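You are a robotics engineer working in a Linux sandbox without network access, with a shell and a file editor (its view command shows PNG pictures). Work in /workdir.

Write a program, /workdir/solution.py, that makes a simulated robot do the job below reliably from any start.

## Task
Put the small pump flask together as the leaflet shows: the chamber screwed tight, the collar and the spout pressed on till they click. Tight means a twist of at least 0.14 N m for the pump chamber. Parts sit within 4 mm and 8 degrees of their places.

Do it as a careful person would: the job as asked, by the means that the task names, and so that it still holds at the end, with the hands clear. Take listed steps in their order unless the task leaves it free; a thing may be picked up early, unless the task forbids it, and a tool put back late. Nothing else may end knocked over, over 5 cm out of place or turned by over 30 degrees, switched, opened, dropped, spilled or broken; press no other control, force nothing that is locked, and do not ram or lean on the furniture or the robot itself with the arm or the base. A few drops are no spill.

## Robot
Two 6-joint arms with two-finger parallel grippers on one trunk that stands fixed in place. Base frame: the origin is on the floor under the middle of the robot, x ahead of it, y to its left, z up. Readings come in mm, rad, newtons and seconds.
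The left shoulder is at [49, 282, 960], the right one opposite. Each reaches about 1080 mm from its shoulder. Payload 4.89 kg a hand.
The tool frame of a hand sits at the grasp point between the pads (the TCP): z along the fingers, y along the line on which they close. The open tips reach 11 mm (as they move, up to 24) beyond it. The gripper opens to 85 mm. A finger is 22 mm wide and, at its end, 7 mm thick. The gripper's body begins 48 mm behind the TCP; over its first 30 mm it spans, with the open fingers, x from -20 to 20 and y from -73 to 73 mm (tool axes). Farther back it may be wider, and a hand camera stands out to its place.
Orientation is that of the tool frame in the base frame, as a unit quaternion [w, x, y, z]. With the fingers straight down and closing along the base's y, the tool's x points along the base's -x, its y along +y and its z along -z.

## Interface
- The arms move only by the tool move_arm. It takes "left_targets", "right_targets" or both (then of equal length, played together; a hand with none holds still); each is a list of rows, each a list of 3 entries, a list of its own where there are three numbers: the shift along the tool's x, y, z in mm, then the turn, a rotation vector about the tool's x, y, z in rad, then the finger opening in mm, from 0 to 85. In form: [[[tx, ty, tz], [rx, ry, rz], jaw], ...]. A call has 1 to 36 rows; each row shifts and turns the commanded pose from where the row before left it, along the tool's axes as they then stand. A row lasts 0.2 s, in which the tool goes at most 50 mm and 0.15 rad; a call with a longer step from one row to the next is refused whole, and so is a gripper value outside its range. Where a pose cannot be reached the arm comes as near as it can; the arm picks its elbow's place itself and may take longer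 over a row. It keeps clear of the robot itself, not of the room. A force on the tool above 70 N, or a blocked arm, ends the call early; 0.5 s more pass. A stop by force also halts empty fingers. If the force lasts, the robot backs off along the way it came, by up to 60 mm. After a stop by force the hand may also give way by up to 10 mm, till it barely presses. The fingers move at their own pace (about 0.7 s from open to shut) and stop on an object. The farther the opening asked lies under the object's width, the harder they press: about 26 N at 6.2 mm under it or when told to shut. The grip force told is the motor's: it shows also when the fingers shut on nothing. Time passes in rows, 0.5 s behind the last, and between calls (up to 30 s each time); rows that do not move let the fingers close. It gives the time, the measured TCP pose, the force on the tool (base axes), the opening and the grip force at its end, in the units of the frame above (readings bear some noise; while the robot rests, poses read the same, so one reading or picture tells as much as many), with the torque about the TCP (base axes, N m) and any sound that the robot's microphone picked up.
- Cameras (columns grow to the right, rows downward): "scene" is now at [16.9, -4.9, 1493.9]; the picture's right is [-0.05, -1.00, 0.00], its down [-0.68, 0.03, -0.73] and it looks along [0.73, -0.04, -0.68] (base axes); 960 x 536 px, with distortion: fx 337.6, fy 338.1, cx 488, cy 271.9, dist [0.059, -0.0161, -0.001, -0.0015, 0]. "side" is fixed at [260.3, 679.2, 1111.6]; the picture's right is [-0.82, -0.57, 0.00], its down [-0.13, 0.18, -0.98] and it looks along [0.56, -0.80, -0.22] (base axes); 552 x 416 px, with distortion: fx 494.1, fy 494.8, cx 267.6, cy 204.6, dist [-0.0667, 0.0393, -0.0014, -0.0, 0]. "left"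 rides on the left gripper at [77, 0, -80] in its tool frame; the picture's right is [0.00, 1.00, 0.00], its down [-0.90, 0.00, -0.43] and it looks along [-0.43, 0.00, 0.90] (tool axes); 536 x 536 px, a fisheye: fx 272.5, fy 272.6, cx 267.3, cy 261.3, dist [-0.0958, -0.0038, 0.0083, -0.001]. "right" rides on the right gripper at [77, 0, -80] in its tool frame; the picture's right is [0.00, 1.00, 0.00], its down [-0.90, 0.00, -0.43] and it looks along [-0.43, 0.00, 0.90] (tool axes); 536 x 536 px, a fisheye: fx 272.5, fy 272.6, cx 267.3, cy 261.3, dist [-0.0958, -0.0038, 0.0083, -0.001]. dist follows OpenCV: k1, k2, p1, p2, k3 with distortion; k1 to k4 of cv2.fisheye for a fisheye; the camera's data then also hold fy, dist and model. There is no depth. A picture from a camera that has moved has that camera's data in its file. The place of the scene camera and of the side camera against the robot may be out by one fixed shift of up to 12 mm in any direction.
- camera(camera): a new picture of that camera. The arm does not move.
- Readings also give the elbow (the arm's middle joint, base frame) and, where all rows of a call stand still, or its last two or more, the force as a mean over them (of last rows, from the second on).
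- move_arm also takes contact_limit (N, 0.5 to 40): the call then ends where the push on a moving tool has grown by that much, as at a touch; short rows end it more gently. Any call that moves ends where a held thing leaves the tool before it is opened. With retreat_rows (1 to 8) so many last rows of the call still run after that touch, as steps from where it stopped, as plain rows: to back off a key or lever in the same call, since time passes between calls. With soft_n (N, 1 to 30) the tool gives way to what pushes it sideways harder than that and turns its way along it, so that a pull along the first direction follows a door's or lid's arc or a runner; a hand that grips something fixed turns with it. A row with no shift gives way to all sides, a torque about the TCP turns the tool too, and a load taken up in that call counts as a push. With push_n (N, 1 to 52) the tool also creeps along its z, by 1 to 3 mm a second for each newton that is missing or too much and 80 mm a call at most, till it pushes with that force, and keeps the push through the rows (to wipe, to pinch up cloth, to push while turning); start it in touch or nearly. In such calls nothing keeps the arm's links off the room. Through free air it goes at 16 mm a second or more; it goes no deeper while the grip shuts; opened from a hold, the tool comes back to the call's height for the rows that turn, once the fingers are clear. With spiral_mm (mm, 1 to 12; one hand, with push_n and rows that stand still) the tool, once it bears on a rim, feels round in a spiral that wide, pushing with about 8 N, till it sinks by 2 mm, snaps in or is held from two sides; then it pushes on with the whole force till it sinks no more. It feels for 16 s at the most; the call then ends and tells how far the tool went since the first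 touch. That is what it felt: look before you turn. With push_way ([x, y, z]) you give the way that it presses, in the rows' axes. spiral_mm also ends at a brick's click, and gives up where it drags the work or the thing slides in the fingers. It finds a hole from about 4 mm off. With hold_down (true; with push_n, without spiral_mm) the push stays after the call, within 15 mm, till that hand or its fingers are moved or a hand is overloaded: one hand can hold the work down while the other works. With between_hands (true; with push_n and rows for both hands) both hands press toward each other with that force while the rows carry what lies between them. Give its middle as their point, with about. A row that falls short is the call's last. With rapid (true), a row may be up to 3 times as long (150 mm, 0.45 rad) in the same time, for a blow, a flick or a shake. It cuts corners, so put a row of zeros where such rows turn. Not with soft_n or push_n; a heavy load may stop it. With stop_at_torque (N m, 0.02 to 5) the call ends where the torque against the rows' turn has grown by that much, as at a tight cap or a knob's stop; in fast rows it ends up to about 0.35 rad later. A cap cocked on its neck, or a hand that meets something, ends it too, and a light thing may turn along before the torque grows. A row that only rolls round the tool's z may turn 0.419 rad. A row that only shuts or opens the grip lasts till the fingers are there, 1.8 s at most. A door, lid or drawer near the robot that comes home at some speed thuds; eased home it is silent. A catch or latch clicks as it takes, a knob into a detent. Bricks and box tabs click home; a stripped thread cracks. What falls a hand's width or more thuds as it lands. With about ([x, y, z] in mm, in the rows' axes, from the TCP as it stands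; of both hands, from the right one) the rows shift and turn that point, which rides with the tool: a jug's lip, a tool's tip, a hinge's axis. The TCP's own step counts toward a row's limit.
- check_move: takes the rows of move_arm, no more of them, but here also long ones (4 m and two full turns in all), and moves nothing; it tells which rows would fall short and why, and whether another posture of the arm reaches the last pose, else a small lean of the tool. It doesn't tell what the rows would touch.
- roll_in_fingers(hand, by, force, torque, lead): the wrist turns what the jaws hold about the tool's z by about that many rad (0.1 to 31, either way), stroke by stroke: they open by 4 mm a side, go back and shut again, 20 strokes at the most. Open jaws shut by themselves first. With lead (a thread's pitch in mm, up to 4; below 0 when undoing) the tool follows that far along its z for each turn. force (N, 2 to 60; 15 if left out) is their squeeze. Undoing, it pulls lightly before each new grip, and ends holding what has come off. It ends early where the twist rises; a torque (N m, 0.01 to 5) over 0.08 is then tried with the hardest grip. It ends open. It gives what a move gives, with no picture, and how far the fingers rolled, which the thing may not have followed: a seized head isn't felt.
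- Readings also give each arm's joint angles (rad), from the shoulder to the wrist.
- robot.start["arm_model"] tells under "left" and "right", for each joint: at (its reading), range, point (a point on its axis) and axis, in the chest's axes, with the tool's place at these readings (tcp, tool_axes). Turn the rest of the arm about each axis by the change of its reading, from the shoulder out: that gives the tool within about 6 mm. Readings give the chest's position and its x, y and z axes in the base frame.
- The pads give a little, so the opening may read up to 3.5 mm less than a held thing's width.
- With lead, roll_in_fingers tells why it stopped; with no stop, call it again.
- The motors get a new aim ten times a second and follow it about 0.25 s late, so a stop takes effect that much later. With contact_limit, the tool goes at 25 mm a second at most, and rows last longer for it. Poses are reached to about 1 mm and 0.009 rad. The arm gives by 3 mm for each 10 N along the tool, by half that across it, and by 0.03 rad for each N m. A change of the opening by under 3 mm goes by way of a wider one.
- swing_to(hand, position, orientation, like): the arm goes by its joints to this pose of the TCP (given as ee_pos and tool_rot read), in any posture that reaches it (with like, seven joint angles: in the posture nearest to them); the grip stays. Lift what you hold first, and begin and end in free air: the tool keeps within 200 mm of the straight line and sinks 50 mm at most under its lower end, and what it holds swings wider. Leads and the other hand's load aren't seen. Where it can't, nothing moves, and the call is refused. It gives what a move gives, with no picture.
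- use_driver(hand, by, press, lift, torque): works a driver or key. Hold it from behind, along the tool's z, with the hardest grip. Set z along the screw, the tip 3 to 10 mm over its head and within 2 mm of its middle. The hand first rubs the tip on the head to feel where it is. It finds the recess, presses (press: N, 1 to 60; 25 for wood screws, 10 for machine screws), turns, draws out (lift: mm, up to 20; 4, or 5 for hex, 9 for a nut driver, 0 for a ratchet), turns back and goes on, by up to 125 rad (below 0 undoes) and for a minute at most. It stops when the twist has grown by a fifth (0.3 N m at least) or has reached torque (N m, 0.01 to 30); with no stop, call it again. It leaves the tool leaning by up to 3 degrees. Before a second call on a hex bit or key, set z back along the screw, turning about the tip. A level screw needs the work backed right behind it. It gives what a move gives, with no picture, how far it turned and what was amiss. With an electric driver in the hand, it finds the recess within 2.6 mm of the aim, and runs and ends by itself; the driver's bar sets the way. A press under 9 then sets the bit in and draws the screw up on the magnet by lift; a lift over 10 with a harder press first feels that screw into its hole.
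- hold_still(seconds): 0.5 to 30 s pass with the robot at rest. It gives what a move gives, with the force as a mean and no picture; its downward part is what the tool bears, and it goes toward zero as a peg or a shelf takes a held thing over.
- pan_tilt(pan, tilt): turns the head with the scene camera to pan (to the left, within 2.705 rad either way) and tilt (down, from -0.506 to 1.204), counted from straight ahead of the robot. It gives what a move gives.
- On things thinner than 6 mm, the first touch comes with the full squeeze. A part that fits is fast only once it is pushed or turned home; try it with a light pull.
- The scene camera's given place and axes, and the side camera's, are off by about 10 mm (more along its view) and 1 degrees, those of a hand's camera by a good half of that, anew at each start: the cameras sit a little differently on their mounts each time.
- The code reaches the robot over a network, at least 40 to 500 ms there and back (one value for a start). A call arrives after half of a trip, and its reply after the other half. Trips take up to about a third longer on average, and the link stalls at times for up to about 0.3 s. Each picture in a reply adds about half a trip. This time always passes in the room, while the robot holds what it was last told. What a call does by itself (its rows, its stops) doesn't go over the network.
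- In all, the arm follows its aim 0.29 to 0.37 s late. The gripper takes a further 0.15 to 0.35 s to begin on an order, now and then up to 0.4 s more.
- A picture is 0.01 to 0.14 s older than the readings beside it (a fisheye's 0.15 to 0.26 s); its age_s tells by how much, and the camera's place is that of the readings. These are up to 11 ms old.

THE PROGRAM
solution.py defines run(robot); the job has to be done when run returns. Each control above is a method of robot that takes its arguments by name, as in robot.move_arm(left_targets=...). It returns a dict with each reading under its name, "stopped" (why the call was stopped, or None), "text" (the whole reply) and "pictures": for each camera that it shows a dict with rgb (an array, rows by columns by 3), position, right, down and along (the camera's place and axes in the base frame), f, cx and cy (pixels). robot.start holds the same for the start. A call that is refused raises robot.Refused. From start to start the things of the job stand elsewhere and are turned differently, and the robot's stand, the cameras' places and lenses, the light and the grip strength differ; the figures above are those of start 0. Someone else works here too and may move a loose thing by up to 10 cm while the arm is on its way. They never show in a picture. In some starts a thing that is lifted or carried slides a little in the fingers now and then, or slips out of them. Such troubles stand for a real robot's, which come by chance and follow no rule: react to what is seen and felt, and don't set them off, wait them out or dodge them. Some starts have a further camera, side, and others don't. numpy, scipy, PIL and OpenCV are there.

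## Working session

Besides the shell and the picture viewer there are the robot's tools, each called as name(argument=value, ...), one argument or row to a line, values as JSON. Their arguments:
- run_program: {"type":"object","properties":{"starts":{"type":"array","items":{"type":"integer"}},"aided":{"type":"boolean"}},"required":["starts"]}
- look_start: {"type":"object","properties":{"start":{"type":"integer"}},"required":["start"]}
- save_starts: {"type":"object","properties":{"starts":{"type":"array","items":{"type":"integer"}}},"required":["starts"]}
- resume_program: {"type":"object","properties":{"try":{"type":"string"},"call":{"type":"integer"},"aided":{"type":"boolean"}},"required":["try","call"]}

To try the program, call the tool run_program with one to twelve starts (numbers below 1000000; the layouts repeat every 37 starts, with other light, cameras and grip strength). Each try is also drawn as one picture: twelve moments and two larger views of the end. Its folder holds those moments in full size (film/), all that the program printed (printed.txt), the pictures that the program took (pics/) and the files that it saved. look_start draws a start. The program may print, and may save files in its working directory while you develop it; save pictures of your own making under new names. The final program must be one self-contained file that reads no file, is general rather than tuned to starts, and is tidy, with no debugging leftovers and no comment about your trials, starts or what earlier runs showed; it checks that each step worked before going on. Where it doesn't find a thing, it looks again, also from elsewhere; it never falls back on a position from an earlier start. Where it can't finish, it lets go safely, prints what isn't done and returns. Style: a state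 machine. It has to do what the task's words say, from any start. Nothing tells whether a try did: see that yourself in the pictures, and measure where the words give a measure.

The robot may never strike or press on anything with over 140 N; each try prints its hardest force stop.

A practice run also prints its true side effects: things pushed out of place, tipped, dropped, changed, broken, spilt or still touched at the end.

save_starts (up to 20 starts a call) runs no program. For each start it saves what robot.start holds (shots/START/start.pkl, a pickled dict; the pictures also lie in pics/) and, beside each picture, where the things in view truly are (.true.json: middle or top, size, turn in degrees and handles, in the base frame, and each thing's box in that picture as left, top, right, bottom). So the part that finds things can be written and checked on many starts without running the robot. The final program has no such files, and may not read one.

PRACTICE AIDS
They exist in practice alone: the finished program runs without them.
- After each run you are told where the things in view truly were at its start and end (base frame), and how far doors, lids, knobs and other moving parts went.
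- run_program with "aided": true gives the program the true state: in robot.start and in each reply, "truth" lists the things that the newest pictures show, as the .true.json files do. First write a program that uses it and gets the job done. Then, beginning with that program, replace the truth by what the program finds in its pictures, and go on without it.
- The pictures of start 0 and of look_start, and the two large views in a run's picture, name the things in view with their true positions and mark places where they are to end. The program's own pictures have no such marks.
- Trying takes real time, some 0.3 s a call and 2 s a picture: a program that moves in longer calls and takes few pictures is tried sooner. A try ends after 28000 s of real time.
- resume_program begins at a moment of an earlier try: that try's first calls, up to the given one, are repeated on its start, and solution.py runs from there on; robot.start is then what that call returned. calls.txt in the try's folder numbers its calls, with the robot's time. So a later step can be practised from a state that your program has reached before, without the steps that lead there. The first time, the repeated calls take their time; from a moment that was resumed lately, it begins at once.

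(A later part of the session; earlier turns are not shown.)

View /workdir/runs/038_start29/film.png

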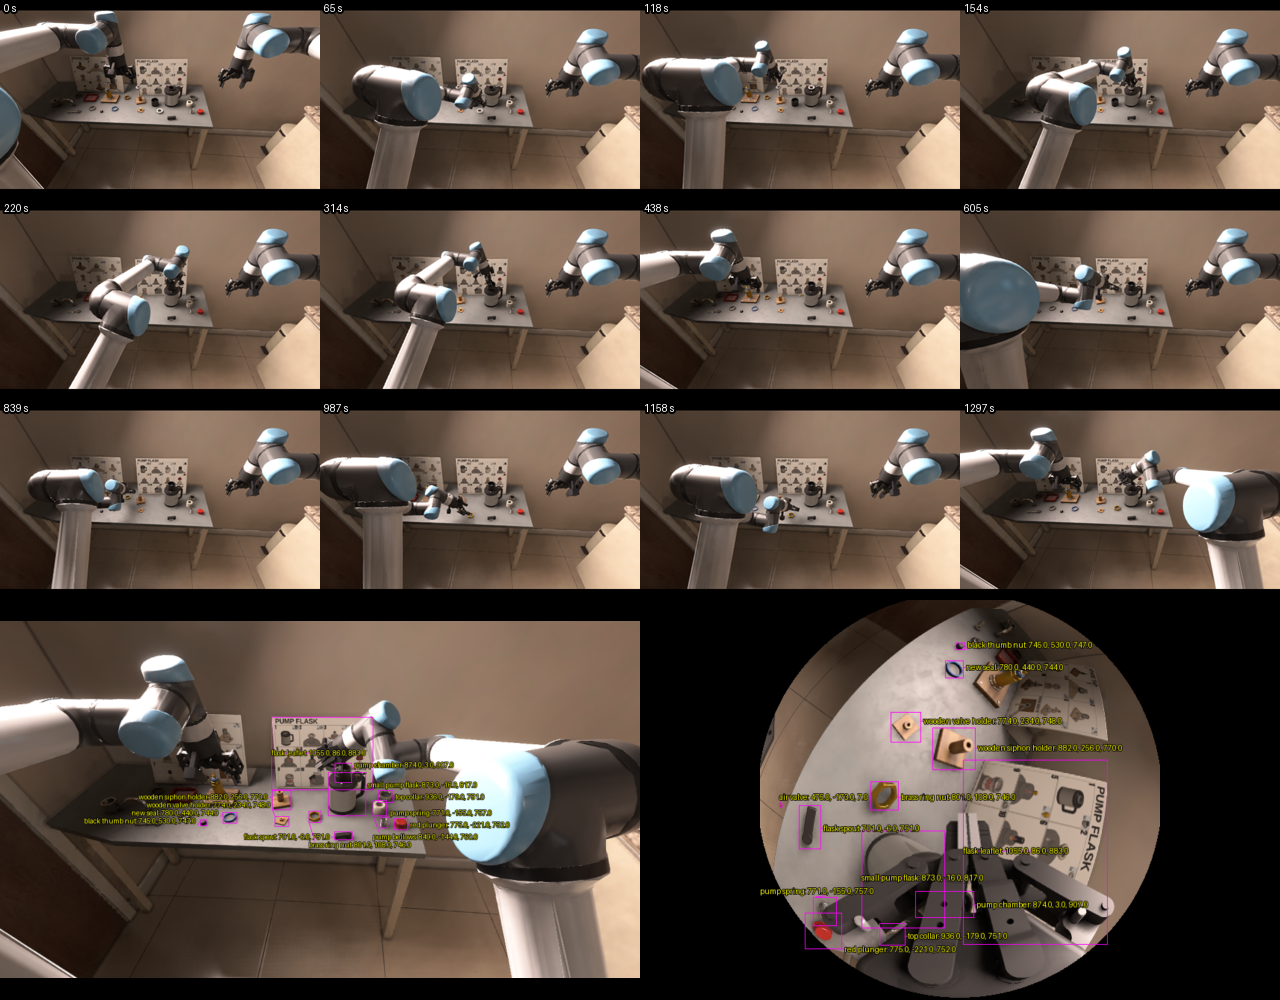

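View /workdir/runs/038_start30/film.png

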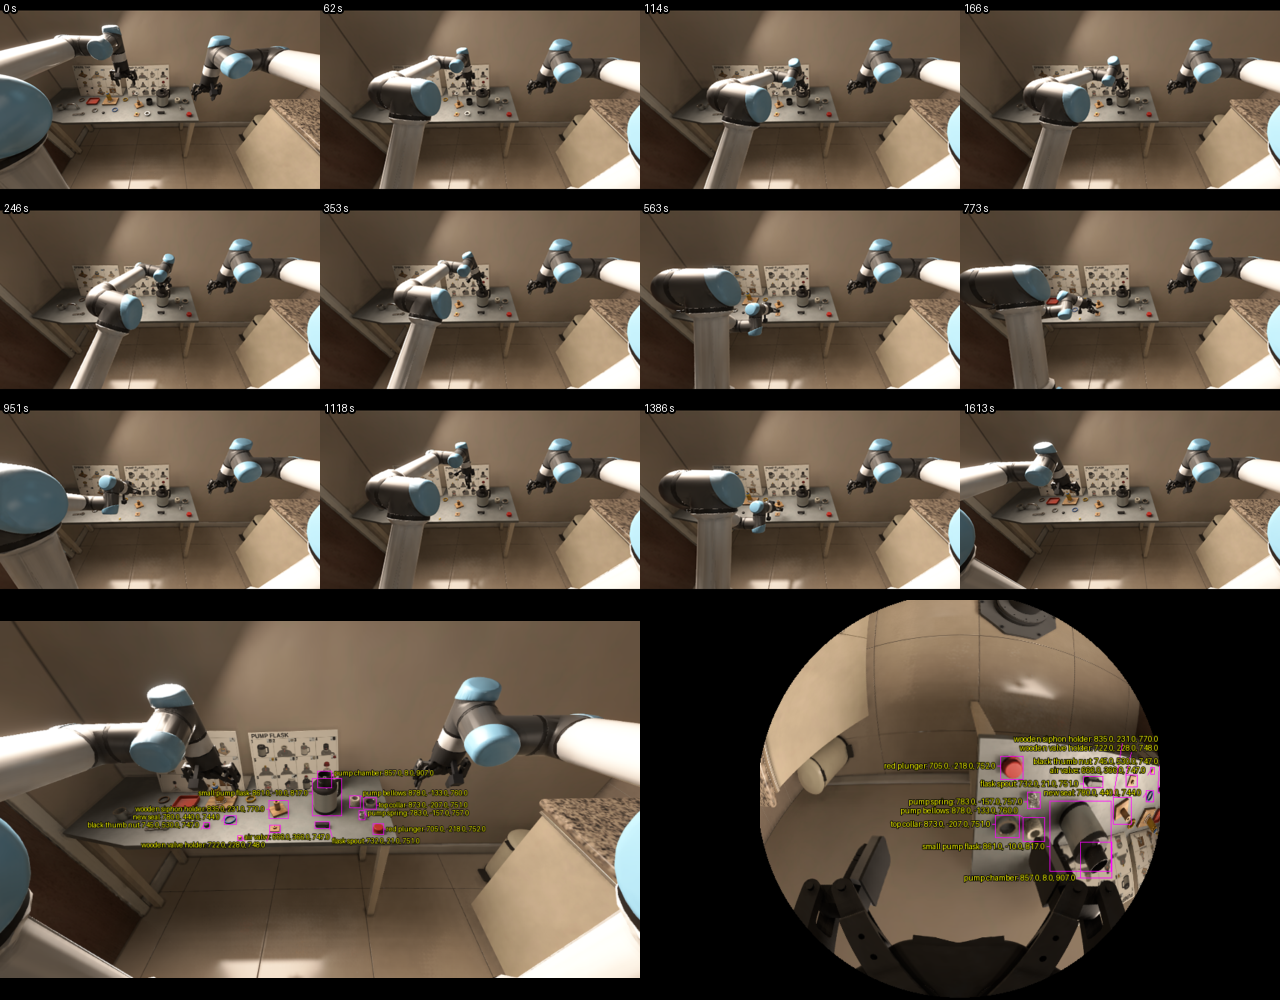

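```bash
cd /workdir && cat dev/lib.py dev/wrap.py dev/tile.py; cat src/c_see.py; cat runs/038_start30/pics/0[3-4]*.json | head -40
```

```text
import glob, pickle, sys, os, time
for f in ('a_head', 'b_shapes', 'c_see', 'd_find'):
    if os.path.exists(f'/workdir/src/{f}.py'): exec(compile(open(f'/workdir/src/{f}.py').read(), f, 'exec'))
np.set_printoptions(precision=2, suppress=True, linewidth=200)
from mont import mont
def load(f): return pickle.load(open(f, 'rb'))
def view_of(f, mount=np.zeros(6)):
    p = load(f); v = View(p, p['readings'][p['hand'] + '_ee_pos'], p['readings'][p['hand'] + '_gripper_width'], mount); v.name = f; v.truth = p.get('truth'); v.hand = p['hand']; return v
def true_thing(tr, n):
    t = tr[n]; P = np.array([*t['centre'][:2], t['foot_top_z'][0]], float); yaw = 0
    if n == 'flask': P -= 18.5 * heading(t['yaw']); yaw = t['yaw'] - 90
    if n == 'spout': yaw = t['yaw'] - 90; P -= 20.5 * heading(yaw)
    return Thing(SHAPES[n], P, spin(yaw))
def draw(v, things, zoom=2.5, size=150, at=None, others=()):
    c = v.project(things[0].place + things[0].axes[:, 2] * things[0].shape.tubes[-1][3] * 0.8) if at is None else at
    x0, y0 = c - size / 2
    M = np.array([[zoom, 0, -zoom * x0], [0, zoom, -zoom * y0]])
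    im = cv2.warpAffine(np.ascontiguousarray(v.lens['rgb'][:, :, ::-1]), M, (int(size * zoom),) * 2, flags=cv2.INTER_CUBIC)
    im = (255 * (im / 255.) ** 0.7).astype(np.uint8)
    for t in things:
        P, N = v.edges_of(t, [o for o in [*things, *others] if o is not t], 4)
        for p in v.project(P): cv2.circle(im, tuple(np.rint((p - (x0, y0)) * zoom * 16).astype(int).tolist()), 14, (0, 255, 0), -1, cv2.LINE_AA, 4)
    cv2.putText(im, v.name[-28:-4], (3, 12), 0, 0.4, (0, 255, 255)); return im


# ======================================== development wrapper
import builtins, pickle, time, traceback
LOG = open('log.txt', 'w')
np.set_printoptions(precision=1, suppress=True, linewidth=250)
def log(*a): builtins.print(*a, file=LOG, flush=True)
class Proxy:
    def __init__(s, robot):
        s.r = robot; s.Refused = robot.Refused; s.truth = {}; s.n = 0; s.calls = 0; s.job = None; s.state = ''; s.clock = 0; s.start = s.take(dict(robot.start))
    def take(s, r):
        for x in r.pop('truth', None) or []:
            k = x['name'].split()[-1]; o = s.truth.get(k)
            if k in SHAPES:
                if o and s.job and s.job.to_do and not (k == s.job.part.name and s.state not in ('survey', 'approach', 'descend', 'none')) and (np.linalg.norm(np.subtract(o['centre'], x['centre'])) > 8 or abs(o['tilt'] - x['tilt']) > 5):
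                    k in ('gasket', 'siphon', 'valve', 'spring', 'bellows', 'plunger', 'collar', 'chamber') and k not in [q.name for q in s.job.to_do] and s.truth['flask']['yaw'] is not None and s.state in ('screw', 'release') or log('NOTE [%.0f] MOVED' % s.clock, k, o['centre'], o['yaw'], '->', x['centre'], x['yaw'], x['tilt'])
                s.truth[k] = x
        s.clock = r.get('clock', s.clock); return r
    def true(s, n):
        t = s.truth[n]; P = np.array([*t['centre'][:2], t['foot_top_z'][0]], float); yaw = 0
        if n == 'flask': P -= 18.5 * heading(t['yaw']); yaw = t['yaw'] - 90
        if n == 'spout': yaw = t['yaw'] - 90; P -= 20.5 * heading(yaw)
        return P, yaw, t['tilt']
    def move_arm(s, **k):
        s.calls += 1; r = s.take(s.r.move_arm(**k)); h = 'left' if 'left_targets' in k else 'right'
        extra = {a: b for a, b in r.items() if a == 'heard' or 'reach' in a or 'went' in a}
        w, x, y, z = r[h + '_tool_rot']; A = Rotation.from_quat([x, y, z, w]).as_matrix()
        log(f"  #{s.calls} [{r['clock']:.0f}] {h[0]} {len(k[h+'_targets'])}r", ','.join(a[:7] for a in k if 'targ' not in a), r[h + '_ee_pos'], 'y%.0f p%.0f' % (tool_yaw(A), math.degrees(math.acos(min(1, -A[2, 2])))), 'F', np.array(r.get(h + '_mean force', r[h + '_ft_force'])), 'Tz', r[h + '_torque'][2], 'w', r[h + '_gripper_width'], (r['stopped'] or '').split('): ')[-1][:40], extra or '')
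        return r
    def check_move(s, **k):
        s.calls += 1; r = s.r.check_move(**k)
        if any('short' in a for a in r): log('  #%d check' % s.calls, r['text'][:110].replace('\n', ' '))
        return r
    def hold_still(s, **k): s.calls += 1; return s.take(s.r.hold_still(**k))
    def camera(s, camera):
        s.calls += 1; r = s.take(s.r.camera(camera=camera)); s.n += 1; j = s.job
        name = '%03d_%s_%s' % (s.n, j.part.name, s.state); log('  #%d pic' % s.calls, name)
        pickle.dump(dict(r['pictures'][camera], hand=camera, truth=dict(s.truth), mount=j.arm.mount, readings={camera + '_ee_pos': j.arm.tcp, camera + '_gripper_width': j.arm.opening}, things={n: (t.place, t.axes) for n, t in j.things.items()}, held=(j.arm.held.place, j.arm.held.axes) if j.arm.load else None), open(name + '.pkl', 'wb'))
        return r
SNAPS = {}
def enc(v):
    if isinstance(v, Thing): return ('T', [n for n in SHAPES if SHAPES[n].tubes[0] == v.shape.tubes[0]][0], v.place, v.axes)
    if isinstance(v, dict): return {k: enc(x) for k, x in v.items()}
    if isinstance(v, Arm): return ('A', v.side)
    if isinstance(v, (Grasp, Progress, Leaflet)): return ('C', type(v).__name__, enc(v.__dict__))
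    return v
def dec(v):
    if isinstance(v, tuple) and v and isinstance(v[0], str) and v[0] == 'T': return Thing(SHAPES[v[1]], v[2], v[3])
    if isinstance(v, dict): return {k: dec(x) for k, x in v.items()}
    if isinstance(v, tuple) and v and isinstance(v[0], str) and v[0] == 'A': return JOB.arms[v[1] == 'left']
    if isinstance(v, tuple) and v and isinstance(v[0], str) and v[0] == 'C': return globals()[v[1]](**{k: x for k, x in dec(v[2]).items() if k in globals()[v[1]].__dataclass_fields__})
    return v
def snap(j):
    d = {k: enc(v) for k, v in j.__dict__.items() if k not in ('robot', 'arms', 'arm', 'to_do', 'flask_shape') and not callable(v)}
    return pickle.dumps(dict(d=d, arms=[{k: enc(v) for k, v in a.__dict__.items() if k != 'robot'} for a in j.arms], arm=j.arms.index(j.arm), left=len(j.to_do), truth=j.robot.truth, calls=j.robot.calls))
def unsnap(j, b):
    s = pickle.loads(b); j.__dict__.update(dec(s['d'])); j.arm = j.arms[s['arm']]; j.to_do = list(PARTS[len(PARTS) - s['left']:]); j.robot.truth = s['truth']; j.robot.calls = s['calls']
    for a, d in zip(j.arms, s['arms']): a.__dict__.update(dec(d)); a.sounds = j.sounds
    for part in PARTS[:len(PARTS) - s['left']]: j.flask_shape = j.flask_shape.topped(SHAPES[part.name], part.seat)
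    j.leaflet = j.leaflet or Leaflet(np.array([955, 112, 740.]), spin(7))
    if 'flask' in j.things: j.things['flask'].shape = j.flask_shape
def traced(name):
    f = getattr(Job, name)
    def g(j, *a):
        p = j.robot; p.state = name; part = j.part.name if j.to_do else ''; log('==', name, part, '@%d' % p.calls); t0 = time.process_time()
        SNAPS[p.calls, name] = snap(j); pickle.dump(SNAPS, open('snaps.pickle', 'wb'))
        try: return f(j, *a)
        finally:
            out = []
            for n, t in [*j.things.items(), *([(part, j.arm.held)] if j.arm.load else [])]:
                if name == 'survey' or n in ('flask', part):
                    if n in p.truth:
                        P, yaw, tilt = p.true(n); out.append('%s err %s%s%s' % (n, t.place - P, '' if t.shape.is_round else ' y%.0f' % wrap(t.yaw - yaw), ' tilt %d' % tilt if tilt else ''))
                    else: out.append('%s at %s y%.0f' % (n, t.place, t.yaw))
            if name == 'examine' and part in p.truth: out.append('TRUE %s tilt %s' % (p.truth[part]['centre'], p.truth[part]['tilt']))
            if name == 'check' and part in p.truth: out.append('TRUE %s %s flask yaw %s' % (p.true(part)[0] - p.true('flask')[0], p.truth[part]['tilt'], p.truth['flask']['yaw']))
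            if name in ('survey', 'examine', 'approach', 'descend', 'grasp', 'carry', 'aim', 'check', 'set_down'): log('   ->', *out, 'cpu %.0f' % (time.process_time() - t0))
            if name == 'survey': log('   mounts', *[a.mount for a in j.arms], 'leaflet', j.leaflet and (j.leaflet.place, round(bearing(j.leaflet.axes[:, 0]))))
    setattr(Job, name, g)
for _n in 'survey examine approach descend grasp carry set_down aim insert screw release check inspect recover give_up finish'.split():
    if hasattr(Job, _n): traced(_n)
_search = search
def search(views, thing, places, others=()):
    f, sc = _search(views, thing, places, others)
    if sys._getframe(1).f_code.co_name in ('<listcomp>', 'best_of', 'check', 'find', 'confirm', 'find_astray'): log('     seek', [n for n in SHAPES if SHAPES[n].tubes[0] == thing.shape.tubes[0]][0], '%.2f' % sc, f.place, 'y%.0f' % f.yaw, '' if f.is_upright else 'axis %s' % f.axes[:, 2])
    return f, sc
import sys
_choose = Job.choose_grasp
def choose(j):
    g = _choose(j); place, axes = g.load.tool_for(j.things[j.part.name])
    log('   plan', g.arm.side, place, 'y%.0f p%.0f' % (tool_yaw(axes), math.degrees(math.asin(-axes[2, 0]))), 'cost %.0f' % g.cost, *(['goal', g.goal.place, 'y%.0f' % g.goal.yaw, g.goal.axes[:, 2]] if g.goal else []))
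    return g
Job.choose_grasp = choose
def print(*a):
    log('NOTE', *a)
    if sys.exc_info()[0] and issubclass(sys.exc_info()[0], ValueError): log('NOTE CRASH', traceback.format_exc())
    if str(a[0]).startswith(('Not', 'The flask is')): builtins.print(*a)
def run(robot):
    p = Proxy(robot)
    if 'RESUME' in globals():
        p.start = dict(p.start); [p.start.setdefault(f'{h}_{k}', v) for h in ('left', 'right') for k, v in dict(tool_rot=[0, 0, 1, 0], ee_pos=[0, 0, 0], ft_force=[0, 0, 0], torque=[0, 0, 0], gripper_width=85).items()]
    global JOB; JOB = p.job = j = Job(p)
    if 'RESUME' in globals():
        unsnap(j, RESUME[1]); j.survey = lambda: (j.__dict__.pop('survey'), getattr(j, RESUME[0]))[1]
        if 'STOP_AT' in globals(): setattr(j, STOP_AT, lambda: None)
    try: p.job.run()
    except Exception: log('NOTE CRASH', traceback.format_exc()); raise
import sys,cv2,numpy as np
ims=[]
for f in sys.argv[2:]:
    im=cv2.imread(f); im=(255*(im/255.)**0.75).astype(np.uint8); im=cv2.resize(im,(400,400),interpolation=cv2.INTER_AREA); cv2.putText(im,f.split('start')[1].replace('/pics',''),(3,12),0,0.4,(0,255,255)); ims.append(im)
k=int(sys.argv[1])
while len(ims)%k: ims.append(ims[0]*0)
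cv2.imwrite('/workdir/v/a.png',np.vstack([np.hstack(ims[i:i+k]) for i in range(0,len(ims),k)]))
# --------------------------------------------------------------------------------------
# Seeing

class View:
    """A picture of a hand camera. The mount says how the camera truly sits on the hand."""
    DIRECTIONS = 12

    def __init__(self, picture, tcp, opening, mount):
        self.lens = picture
        self.image = cv2.GaussianBlur(picture["rgb"].astype(np.float32), (0, 0), 0.7)
        stated = np.array([picture["right"], picture["down"], picture["along"]]).T
        self.tcp, self.tool_axes = np.array(tcp, float), Rotation.from_matrix(stated @ CAMERA_AXES.T).as_matrix()
        self.tints = {}
        self.set_mount(mount)
        self.free = self.free_pixels(opening)

    def free_pixels(self, opening):
        """The part of the fisheye's circle that the gripper does not cover."""
        height, width = self.image.shape[:2]
        free = cv2.circle(np.zeros((height, width), np.uint8), (width // 2, height // 2), width // 2 - 12, 1, -1)
        for low, high in gripper_boxes(opening):
            pixels = self.project(self.tcp + lattice(low, high, 4) @ self.tool_axes.T)
            cv2.fillConvexPoly(free, cv2.convexHull(np.rint(pixels).astype(np.int32)), 0)
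        return free

    def set_mount(self, mount):
        axes = self.tool_axes @ CAMERA_AXES
        self.eye = self.tcp + self.tool_axes @ CAMERA_ON_TOOL + axes @ mount[:3]
        self.axes = axes @ turned(mount[3:])

    def project(self, points):
        x, y, z = np.moveaxis((points - self.eye.astype(points.dtype)) @ self.axes.astype(points.dtype), -1, 0)
        radius = np.sqrt(x * x + y * y) + 1e-6
        angle = np.arctan2(radius, z)
        lens, square = self.lens, angle * angle
        k1, k2, k3, k4 = map(float, lens["dist"])
        scale = angle * (1 + square * (k1 + square * (k2 + square * (k3 + square * k4)))) / radius
        return np.stack([lens["cx"] + lens["f"] * scale * x, lens["cy"] + lens["fy"] * scale * y], -1)

    def pixel_index(self, points):
        """Where the points lie in the flattened picture."""
        height, width = self.image.shape[:2]
        pixel = (self.project(points) + 0.5).astype(np.int32)
        return pixel[..., 1].clip(0, height - 1) * width + pixel[..., 0].clip(0, width - 1)

    def sees(self, points, others=()):
        seen = self.free.ravel()[self.pixel_index(points)] > 0
        for thing in others:
            seen &= ~thing.hides(points, self.eye)
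        return seen

    def normals(self, points, along):
        step = self.project(points + 0.1 * along) - self.project(points)
        return step[:, ::-1] * (1, -1) / np.linalg.norm(step, axis=1, keepdims=True)

    def edges_of(self, thing, others=(), pixels=3.0):
        """The visible points on a thing's edges, and the edges' normals in the picture."""
        spacing = pixels * np.linalg.norm(thing.place - self.eye) / self.lens["f"]
        points, along = thing.outline(self.eye, spacing)
        seen = self.sees(points, others)
        return points[seen], self.normals(points[seen], along[seen])

    @cached_property
    def edge_maps(self):
        """For each direction of the normal, how clear an edge each pixel shows (0 to 1)."""
        tone = 100 * np.log(self.image + 25)
        across, down = (cv2.Sobel(tone, cv2.CV_32F, *order) / 8 for order in ((1, 0), (0, 1)))
        xx, xy, yy = ((a * b).sum(2).ravel() for a, b in ((across, across), (across, down), (down, down)))
        turns = [heading(180 * k / self.DIRECTIONS).tolist() for k in range(self.DIRECTIONS)]
        steep = np.sqrt([np.abs(c * c * xx + 2 * c * s * xy + s * s * yy) for c, s, _ in turns])
        return (steep - 1.5 * np.roll(steep, self.DIRECTIONS // 2, 0)).clip(0) / (steep + 4)

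    @cached_property
    def clutter(self):
        return cv2.blur(self.edge_maps.max(0).reshape(self.free.shape), (7, 7)).ravel()

    def without(self, things):
        """The same picture with the edges of these things wiped out."""
        kept = np.ones(self.free.shape, np.float32)
        for thing in things:
            points, _ = self.edges_of(thing, [other for other in things if other is not thing], 1.5)
            for pixel in np.rint(self.project(points)).astype(int).tolist():
                cv2.circle(kept, pixel, 3, 0, -1)
        view = copy.copy(self)
        view.edge_maps = self.edge_maps * kept.ravel()
        vars(view).pop("clutter", None)
        return view

    def match(self, points, normals, tint=None):
        """For each point, how clearly an edge with that normal passes through it, plus its tint."""
        index = self.pixel_index(points)
        direction = np.rint(np.arctan2(normals[:, 1], normals[:, 0]) * self.DIRECTIONS / math.pi).astype(int)
        merit = self.edge_maps[direction % self.DIRECTIONS, index]
        return merit + self.tinted(tint)[index].clip(0, 0.4) if tint else merit

    def tinted(self, tint):
        if tint not in self.tints:
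            self.tints[tint] = (self.image @ np.float32(tint) / (self.image.sum(2) + 40)).ravel()
        return self.tints[tint]

    def tinted_near(self, tint, places, radius):
        """How clearly a tint shows close round each place (0 to 1)."""
        return (8 * self.tinted(tint)[self.pixel_index(places[:, None] + radius * HALO[::3])].mean(1)).clip(0, 1)

    def wood_round(self, places):
        """How clearly each place lies in the middle of a wooden stand (0 to 1)."""
        inside, outside = (np.median(self.tinted(WOOD_TINT)[self.pixel_index(places[:, None] + radius * HALO)], axis=1)
                           for radius in (22, 55))
        return (10 * (inside - outside)).clip(0, 1)

    def nearest_edges(self, points, normals, reach):
        """Where each point's edge lies along its normal, in pixels, and how clear it is (0 to 1)."""
        pixels = self.project(points)
        offsets = np.arange(-reach - 1, reach + 1.01, 0.5)
        across = (pixels[:, None] + offsets[:, None] * normals[:, None]).astype(np.float32)
        line = cv2.remap(self.image, across[..., 0], across[..., 1], cv2.INTER_CUBIC)
        steep = np.linalg.norm(line[:, 2:] - line[:, :-2], axis=2)
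        before, here, after = steep[:, :-2], steep[:, 1:-1], steep[:, 2:]
        merit = here * (here >= before) * (here > after) * np.exp(-(offsets[2:-2] / reach) ** 2)
        best = np.arange(len(points)), merit.argmax(1)
        bend = np.minimum(before[best] - 2 * here[best] + after[best], -1e-6)
        offset = offsets[2:-2][best[1]] + np.clip(0.25 * (before[best] - after[best]) / bend, -0.5, 0.5)
        floor = 0.06 * (line.mean((1, 2)) + 25)
        return (pixels * normals).sum(1) + offset, (merit[best] > 0) * here[best] / (here[best] + floor)


def adjust(scene, start, spread, reaches=(3.0, 2.0, 1.5)):
    """Changes some numbers till the edges of a scene lie on those of the pictures.

    scene(numbers) gives (view, thing, things in front) for every sighting. The spread says how
    far each number may lie from zero. Returns the numbers and the share of edges that agree.
    """
    numbers, spread = np.array(start, float), np.array(spread, float)
    agreement = 0.0
    for reach in reaches:
        targets = []
        for view, thing, others in scene(numbers):
            points, normals = view.edges_of(thing, others)
            found = view.nearest_edges(points, normals, reach) if len(points) else (np.zeros(0), np.zeros(0))
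            targets.append((thing.own(points), normals, *found))
        clarity = np.concatenate([target[3] for target in targets])
        if len(clarity) < 12:
            return numbers, 0.0

        def misses(trial):
            return np.concatenate([(view.project(thing.place + points @ thing.axes.T) * normals).sum(1) - edge
                                   for (view, thing, _), (points, normals, edge, _) in zip(scene(trial), targets)])

        miss = misses(numbers)
        slope = np.array([misses(numbers + 0.01 * unit) - miss for unit in np.eye(len(numbers))]).T / 0.01
        change = np.zeros(len(numbers))
        for _ in range(6):
            weight = clarity ** 2 / (1 + ((miss + slope @ change) / (0.35 * reach)) ** 2) ** 2
            change = -np.linalg.solve(slope.T @ (weight[:, None] * slope) + np.diag(spread ** -2),
                                      slope.T @ (weight * miss) + numbers * spread ** -2)
        numbers = numbers + change
        agreement = np.mean(clarity * np.exp(-(miss + slope @ change) ** 2))
    scene(numbers)
    return numbers, agreement


{"position": [626.4, 183.2, 875.3], "right": [0.3889, 0.9213, 0.0015], "down": [0.6493, -0.2752, 0.7089], "along": [0.6536, -0.2747, -0.7053], "f": 272.5, "cx": 267.3, "cy": 261.3, "fy": 272.6, "dist": [-0.0958, -0.0038, 0.0083, -0.001], "model": "fisheye", "age_s": 0.181}{"position": [626.1, 181.7, 819.7], "right": [0.3811, 0.9246, 0.0013], "down": [0.6532, -0.2703, 0.7073], "along": [0.6543, -0.2687, -0.7069], "f": 272.5, "cx": 267.3, "cy": 261.3, "fy": 272.6, "dist": [-0.0958, -0.0038, 0.0083, -0.001], "model": "fisheye", "age_s": 0.175}{"position": [763.0, 58.3, 1014.6], "right": [0.4585, 0.8887, 0.0055], "down": [0.6222, -0.3255, 0.712], "along": [0.6345, -0.323, -0.7022], "f": 272.5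, "cx": 267.3, "cy": 261.3, "fy": 272.6, "dist": [-0.0958, -0.0038, 0.0083, -0.001], "model": "fisheye", "age_s": 0.184}{"position": [762.5, 58.4, 979.3], "right": [0.4584, 0.8888, 0.0018], "down": [0.6286, -0.3257, 0.7063], "along": [0.6283, -0.3227, -0.7079], "f": 272.5, "cx": 267.3, "cy": 261.3, "fy": 272.6, "dist": [-0.0958, -0.0038, 0.0083, -0.001], "model": "fisheye", "age_s": 0.179}
```

```bash
cd /workdir && for s in 28 29 30; do echo "== $s"; ls runs/038_start$s/pics/*.png | wc -l; ls runs/038_start$s/pics/*.png | xargs -n1 basename | tr '\n' ' ' | sed 's/.png//g; s/_left/l/g; s/_right/r/g'; echo; awk '$4=="camera"{printf "%s@%d ", $1,$2}' runs/038_start$s/calls.txt; echo; done; cat src/b_shapes.py | sed -n 1,135p
```

```text
== 28
164
000l 000r 000_scene 000_side 004r 006r 009r 011r 015l 018l 020l 023l 027l 030l 035l 043l 048l 056l 059l 062l 067l 074l 080l 086l 090l 092l 097l 104l 109l 116l 124l 132l 141l 149l 157l 165l 173l 191l 196l 198l 203l 209l 213l 222l 226r 228r 233r 244r 248r 253r 257r 259r 261r 263r 265r 269l 271l 273l 275l 280r 283r 288r 292r 294r 296r 298r 300r 304l 306l 308l 310l 315r 319r 323r 328r 330r 332r 334r 336r 339l 341l 343l 346l 349l 353l 358l 362l 365r 367r 369r 371r 374l 377l 379l 381l 385r 388r 393r 397r 399r 401r 403r 405r 408l 411l 413l 415l 419r 422r 427r 431r 433r 435r 437r 439r 442l 444l 446l 448l 453r 457r 461r 466r 471r 475r 489l 493l 497l 501l 505r 507r 509r 511r 514l 516l 518l 520l 524r 528r 532r 536r 538r 540r 542r 544r 547l 549l 551l 553l 558r 562r 566r 570r 572r 574r 576r 578r 581l 583l 586l 588l 592r 595r 599r 
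3@5 5@9 7@13 9@17 12@24 14@28 16@32 18@36 21@63 23@70 27@79 33@89 37@95 43@106 46@110 48@112 52@121 58@131 62@142 67@153 70@156 72@164 76@172 82@182 86@189 92@198 99@215 106@234 113@252 120@271 127@290 134@309 141@327 158@359 162@365 164@373 168@381 174@392 178@399 185@428 189@437 191@445 195@453 205@476 209@490 213@500 217@511 219@514 221@518 223@522 225@527 228@533 230@537 232@541 234@546 238@567 241@580 245@594 249@605 251@608 253@611 255@616 257@619 260@627 262@630 264@635 266@639 270@663 274@678 278@693 282@704 284@708 286@711 288@716 290@720 293@727 295@730 297@735 299@739 302@757 306@771 310@786 314@797 317@805 319@808 321@813 323@816 326@824 328@827 330@832 332@835 336@855 339@865 343@880 347@891 349@895 351@898 353@903 355@907 358@914 360@917 362@922 364@926 368@947 371@957 375@972 379@983 381@986 383@989 385@994 387@997 390@1005 392@1008 394@1013 396@1016 400@1036 404@1050 408@1060 413@1081 417@1096 421@1111 434@1164 438@1179 442@1194 446@1205 449@1212 451@1215 453@1220 455@1224 458@1231 460@1234 462@1239 464@1243 468@1264 471@1274 475@1288 479@1300 481@1303 483@1306 485@1311 487@1314 490@1322 492@1325 494@1330 496@1333 500@1353 504@1366 508@1378 512@1388 514@1392 516@1395 518@1400 520@1404 523@1411 525@1414 527@1419 529@1423 533@1443 536@1457 540@1470 
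== 29
99
000l 000r 000_scene 000_side 003r 006r 008r 011r 015l 017l 020l 022l 026l 029l 034l 041l 046l 055l 059l 061l 066l 073l 078l 084l 087l 090l 094l 101l 106l 111l 120l 128l 137l 145l 153l 161l 169l 188l 193l 195l 199l 211l 216l 222l 226l 230r 232r 234r 236r 239l 241l 244l 246l 249l 254l 258l 269l 273l 278l 285l 296l 302l 307l 312l 315r 317r 319r 321r 324l 326l 328l 331l 335l 341l 346l 353l 358l 363l 378l 384l 389l 397l 412l 418l 423l 436l 441l 446l 461l 466l 471l 487l 493l 498l 511l 517l 522l 532r 539r 
3@4 5@7 7@11 9@14 12@20 14@23 16@27 18@31 21@58 23@65 27@72 33@81 37@86 44@114 47@117 49@119 53@126 59@136 63@146 68@156 71@158 73@165 77@173 83@182 87@188 92@195 99@211 106@228 113@246 120@263 127@281 134@299 141@316 159@348 163@353 165@361 169@368 179@393 184@408 189@423 193@434 196@440 198@443 200@447 202@451 205@457 207@460 209@464 211@468 214@484 218@493 222@500 232@529 236@539 240@545 247@567 257@599 262@614 267@629 271@640 274@648 276@651 278@655 280@658 283@665 285@668 287@672 289@675 293@698 298@713 303@728 309@750 314@765 319@780 333@824 338@839 343@854 351@876 365@918 370@933 375@948 387@988 392@1003 397@1018 411@1062 416@1078 421@1093 436@1143 441@1159 446@1174 459@1217 464@1232 469@1247 479@1275 485@1287 
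== 30
131
000l 000r 000_scene 000_side 004r 006r 009r 011r 015l 018l 020l 023l 027l 030l 035l 043l 049l 058l 062l 064l 069l 076l 082l 089l 092l 095l 099l 107l 111l 120l 128l 137l 145l 153l 161l 169l 177l 192l 196l 199l 203l 215l 221l 226l 243l 249l 254l 259l 262r 264r 266r 268r 271l 274l 276l 278l 283l 288l 293l 298l 301r 303r 305r 307r 311l 313l 315l 317l 322l 327l 332l 347l 352l 357l 372l 378l 383l 397l 402l 408l 412l 415r 417r 419r 421r 424l 426l 428l 431l 435l 440l 445l 450l 453r 455r 457r 459r 462l 464l 466l 468l 473l 478l 483l 487l 490r 493r 495r 497r 500l 502l 504l 506l 510l 516l 521l 525l 528r 530r 532r 534r 537l 539l 541l 544l 548l 553l 558l 572l 577l 582l 
3@5 5@9 7@14 9@19 12@26 14@30 16@35 18@40 21@66 23@74 27@83 33@94 37@102 44@117 47@121 49@124 53@133 59@144 63@156 69@169 72@172 74@180 78@189 84@200 88@208 95@237 102@255 109@275 116@296 123@315 130@336 137@356 144@376 158@407 162@414 164@422 168@432 179@462 184@479 189@496 204@547 209@564 214@581 218@594 221@602 223@606 225@610 227@615 230@622 232@626 234@631 236@636 240@660 245@678 250@695 254@708 257@716 259@720 261@725 263@729 266@737 268@741 270@746 272@750 276@775 281@792 286@810 299@858 304@875 309@893 323@944 328@961 333@979 346@1029 351@1046 356@1063 360@1076 363@1084 365@1088 367@1093 369@1097 372@1105 374@1109 376@1114 378@1118 382@1142 387@1160 392@1177 396@1189 399@1198 401@1202 403@1207 405@1211 408@1219 410@1223 412@1228 414@1232 418@1257 423@1274 428@1291 432@1304 435@1312 437@1316 439@1321 441@1325 444@1333 446@1337 448@1342 450@1346 454@1370 459@1388 464@1405 468@1417 471@1426 473@1430 475@1435 477@1439 480@1447 482@1451 484@1456 486@1460 490@1485 495@1502 500@1519 513@1569 518@1586 523@1603 
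# --------------------------------------------------------------------------------------
# Shapes, each about the middle of its foot

@dataclass
class Shape:
    tubes: list = field(default_factory=list)   # inner radius, outer radius, bottom, top, x
    rims: list = field(default_factory=list)    # radius, height, x: circles that show as edges
    boxes: list = field(default_factory=list)   # two opposite corners
    rods: list = field(default_factory=list)    # two ends and a radius
    tint: tuple = None                          # weights of red, green and blue that bring it out

    @property
    def height(self):
        return max(tube[3] for tube in self.tubes)

    @property
    def radius(self):
        return max(tube[1] for tube in self.tubes)

    @property
    def core(self):
        """The part of the shape that looks the same however it is turned."""
        return Shape(*([ring for ring in rings if ring[-1] == 0] for rings in (self.tubes, self.rims)))

    @property
    def is_round(self):
        return not (self.boxes or self.rods)

    def topped(self, other, height):
        """This shape with a round one on its axis."""
        return replace(self, rims=self.rims + [(radius, z + height, x) for radius, z, x in other.rims],
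                       tubes=self.tubes + [(inner, outer, bottom + height, top + height, x)
                                           for inner, outer, bottom, top, x in other.tubes])

    def hides(self, points, eye):
        """Which of the points this shape covers, seen from the eye (all in its own axes)."""
        ray = eye - points + 1e-9
        hidden = np.zeros(len(points), bool)
        for inner, outer, bottom, top, x in self.tubes:
            start, flat = points[:, :2] - (x, 0), ray[:, :2]
            ends = (np.array([[bottom + 0.6], [top - 0.6]]) - points[:, 2]) / ray[:, 2]
            first, last = np.clip(ends.min(0), 0, 1), np.clip(ends.max(0), 0, 1)
            closest = np.clip(-(start * flat).sum(1) / (flat * flat).sum(1), first, last)
            near, *far = (np.linalg.norm(start + t[:, None] * flat, axis=1) for t in (closest, first, last))
            hidden |= (last > first) & (near < outer - 0.6) & (np.maximum(*far) > inner + 0.6 * (inner > 0))
        for low, high in self.boxes:
            one, other = (np.add(low, 0.6) - points) / ray, (np.add(high, -0.6) - points) / ray
            hidden |= np.minimum(one, other).max(1).clip(0) < np.maximum(one, other).min(1).clip(None, 1)
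        return hidden

    def outline(self, eye, spacing):
        """Points on the edges that the eye sees, and the edges' directions there."""
        points, along, lines = [np.zeros((0, 3))], [np.zeros((0, 3))], []
        for radius, height, x in self.rims:
            count = max(12, int(2 * math.pi * radius / spacing))
            angle = np.arange(count) * 2 * math.pi / count
            cos, sin, zero = np.cos(angle), np.sin(angle), np.zeros(count)
            points.append(np.stack([x + radius * cos, radius * sin, zero + height], 1))
            along.append(np.stack([-sin, cos, zero], 1))
        for _, outer, bottom, top, x in self.tubes:
            distance = math.hypot(eye[0] - x, eye[1])
            for side in (-1, 1) if distance > 1.5 * outer and top - bottom > 6 else ():
                angle = math.atan2(eye[1], eye[0] - x) + side * math.acos(outer / distance)
                at = (x + outer * math.cos(angle), outer * math.sin(angle))
                lines.append(((*at, bottom), (*at, top)))
        for (x0, y0, z0), (x1, y1, z1) in self.boxes:
            lines += [((x, y, z), (x + 9, y, z)) for x in (x0 + 3, x1 - 9) for y in (y0, y1) for z in (z0, z1)]
            lines += [((x1, y0, z), (x1, y1, z)) for z in (z0, z1)] + [((x1, y, z0), (x1, y, z1)) for y in (y0, y1)]
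        for start, end, radius in self.rods:
            across = np.cross(end - start, eye - start)
            lines += [(start + side * across, end + side * across) for side in
                      np.array([-radius, radius]) / np.linalg.norm(across)]
        for start, end in lines:
            step = np.subtract(end, start)
            length = np.linalg.norm(step)
            share = (np.arange(math.ceil(length / spacing)) + 0.5) / math.ceil(length / spacing)
            points.append(start + share[:, None] * step)
            along.append(np.tile(step / length, (len(share), 1)))
        points, along = np.vstack(points), np.vstack(along)
        ray = eye - points
        crosswise = np.linalg.norm(np.cross(ray, along), axis=1) / np.linalg.norm(ray, axis=1)
        keep = ~self.hides(points, eye) & (crosswise > 0.35)
        return points[keep], along[keep]


def round_shape(tubes, rims, tint=None):
    return Shape([(*tube, 0) for tube in tubes], [(*rim, 0) for rim in rims], tint=tint)


def flask_shape():
    """The flask with its peg toward x and its handle 115 degrees further round."""
    shape = round_shape([(0, 55.2, 0, 121), (0, 55.8, 121, 134), (0, 52, 134, 140), (19, 24.5, 140, 154)],
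                        [(55.9, 1.9), (54.6, 16.7), (54.7, 120.2), (52, 139.9), (24.7, 154), (18.8, 153.5)])
    shape.tubes.append((0, 4.5, 140, 151, PEG_RADIUS))
    shape.rims += [(3.5, 151.7, PEG_RADIUS), (4.5, 141, PEG_RADIUS)]
    bends = [radius * heading(115) + height * UP for radius, height in ((56, 126), (88, 123), (88, 43), (56, 30))]
    shape.rods = [(start, end, 6.5) for start, end in zip(bends, bends[1:])]
    return shape


SHAPES = {
    "flask": flask_shape(),
    "gasket": round_shape([(15, 18.6, 1, 10), (15, 23.8, 10, 14)],
                          [(23.8, 14), (14.9, 13.7), (23.6, 10.6), (18.6, 1.4)]),
    "siphon": round_shape([(0, 3.5, 0, 128), (0, 21, 128, 132), (3, 8, 132, 146)],
                          [(20.8, 132.1), (20.5, 127.8), (7.8, 146.3), (3.1, 146.3), (7.9, 132.7)]),
    "chamber": round_shape([(25.5, 29, 0, 49), (8.5, 26, 20, 23)],
                           [(28.9, 49), (25.3, 48.7), (29.1, 1.2), (8.5, 22.7)]),
    "valve": round_shape([(0, 2.4, 0, 9.5), (0, 6.8, 9.5, 19)], [(6.7, 18.6), (6.5, 9.2)], tint=(-2, 5, -3)),
    "spring": round_shape([(11.8, 11.8, 2, 34)], [(10.8, 34), (11.8, 2.8)]),
    "bellows": round_shape([(14, 22.2, 36, 40), (14, 24, 3, 36)], [(22, 40.2), (13.9, 40), (24.5, 3)]),
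    "plunger": round_shape([(0, 23.8, 4, 7.5), (0, 20, 7.5, 22)],
                           [(17.8, 24.2), (23.7, 7.4), (23.8, 4), (19.8, 7)], tint=(1.5, -3, 1.5)),
    "collar": round_shape([(20.6, 29, 18, 22), (26, 29, 0, 18)], [(28.8, 22.1), (20.3, 21.5), (29, 0.7)]),
    "spout": Shape([(0, 10.5, 1, 21, 0), (0, 6.3, 1, 13, 44)], [(10, 22, 0), (10.5, 1.5, 0), (6.3, 1.5, 44)],
                   [((4, -9, 13), (50.7, 9, 21.2))]),
    "siphon holder": round_shape([(0, 48, 0, 14), (0, 11, 14, 60)], []),
    "valve holder": round_shape([(0, 27, 0, 16)], []),
}

# For parts with much the same outline either way up: the seams and inner rims that tell their ends apart.
END_MARKS = {"chamber": round_shape([], [(29, height) for height in range(16, 21)]),
             "collar": round_shape([], [(20.3, 21.5), (25.6, 0.3)])}


@dataclass
class Thing:
    """A shape at a place; its axes are the columns of a matrix."""
    shape: Shape
    place: np.ndarray
    axes: np.ndarray = field(default_factory=lambda: np.eye(3))

    def own(self, points):
        return (points - self.place) @ self.axes
```

```bash
cd /workdir && P=runs/038_start30/pics; python dev/tile.py 3 $P/{215,221,226,243,271,274,276,278,015}_left.png
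```

```text
(no output)
```

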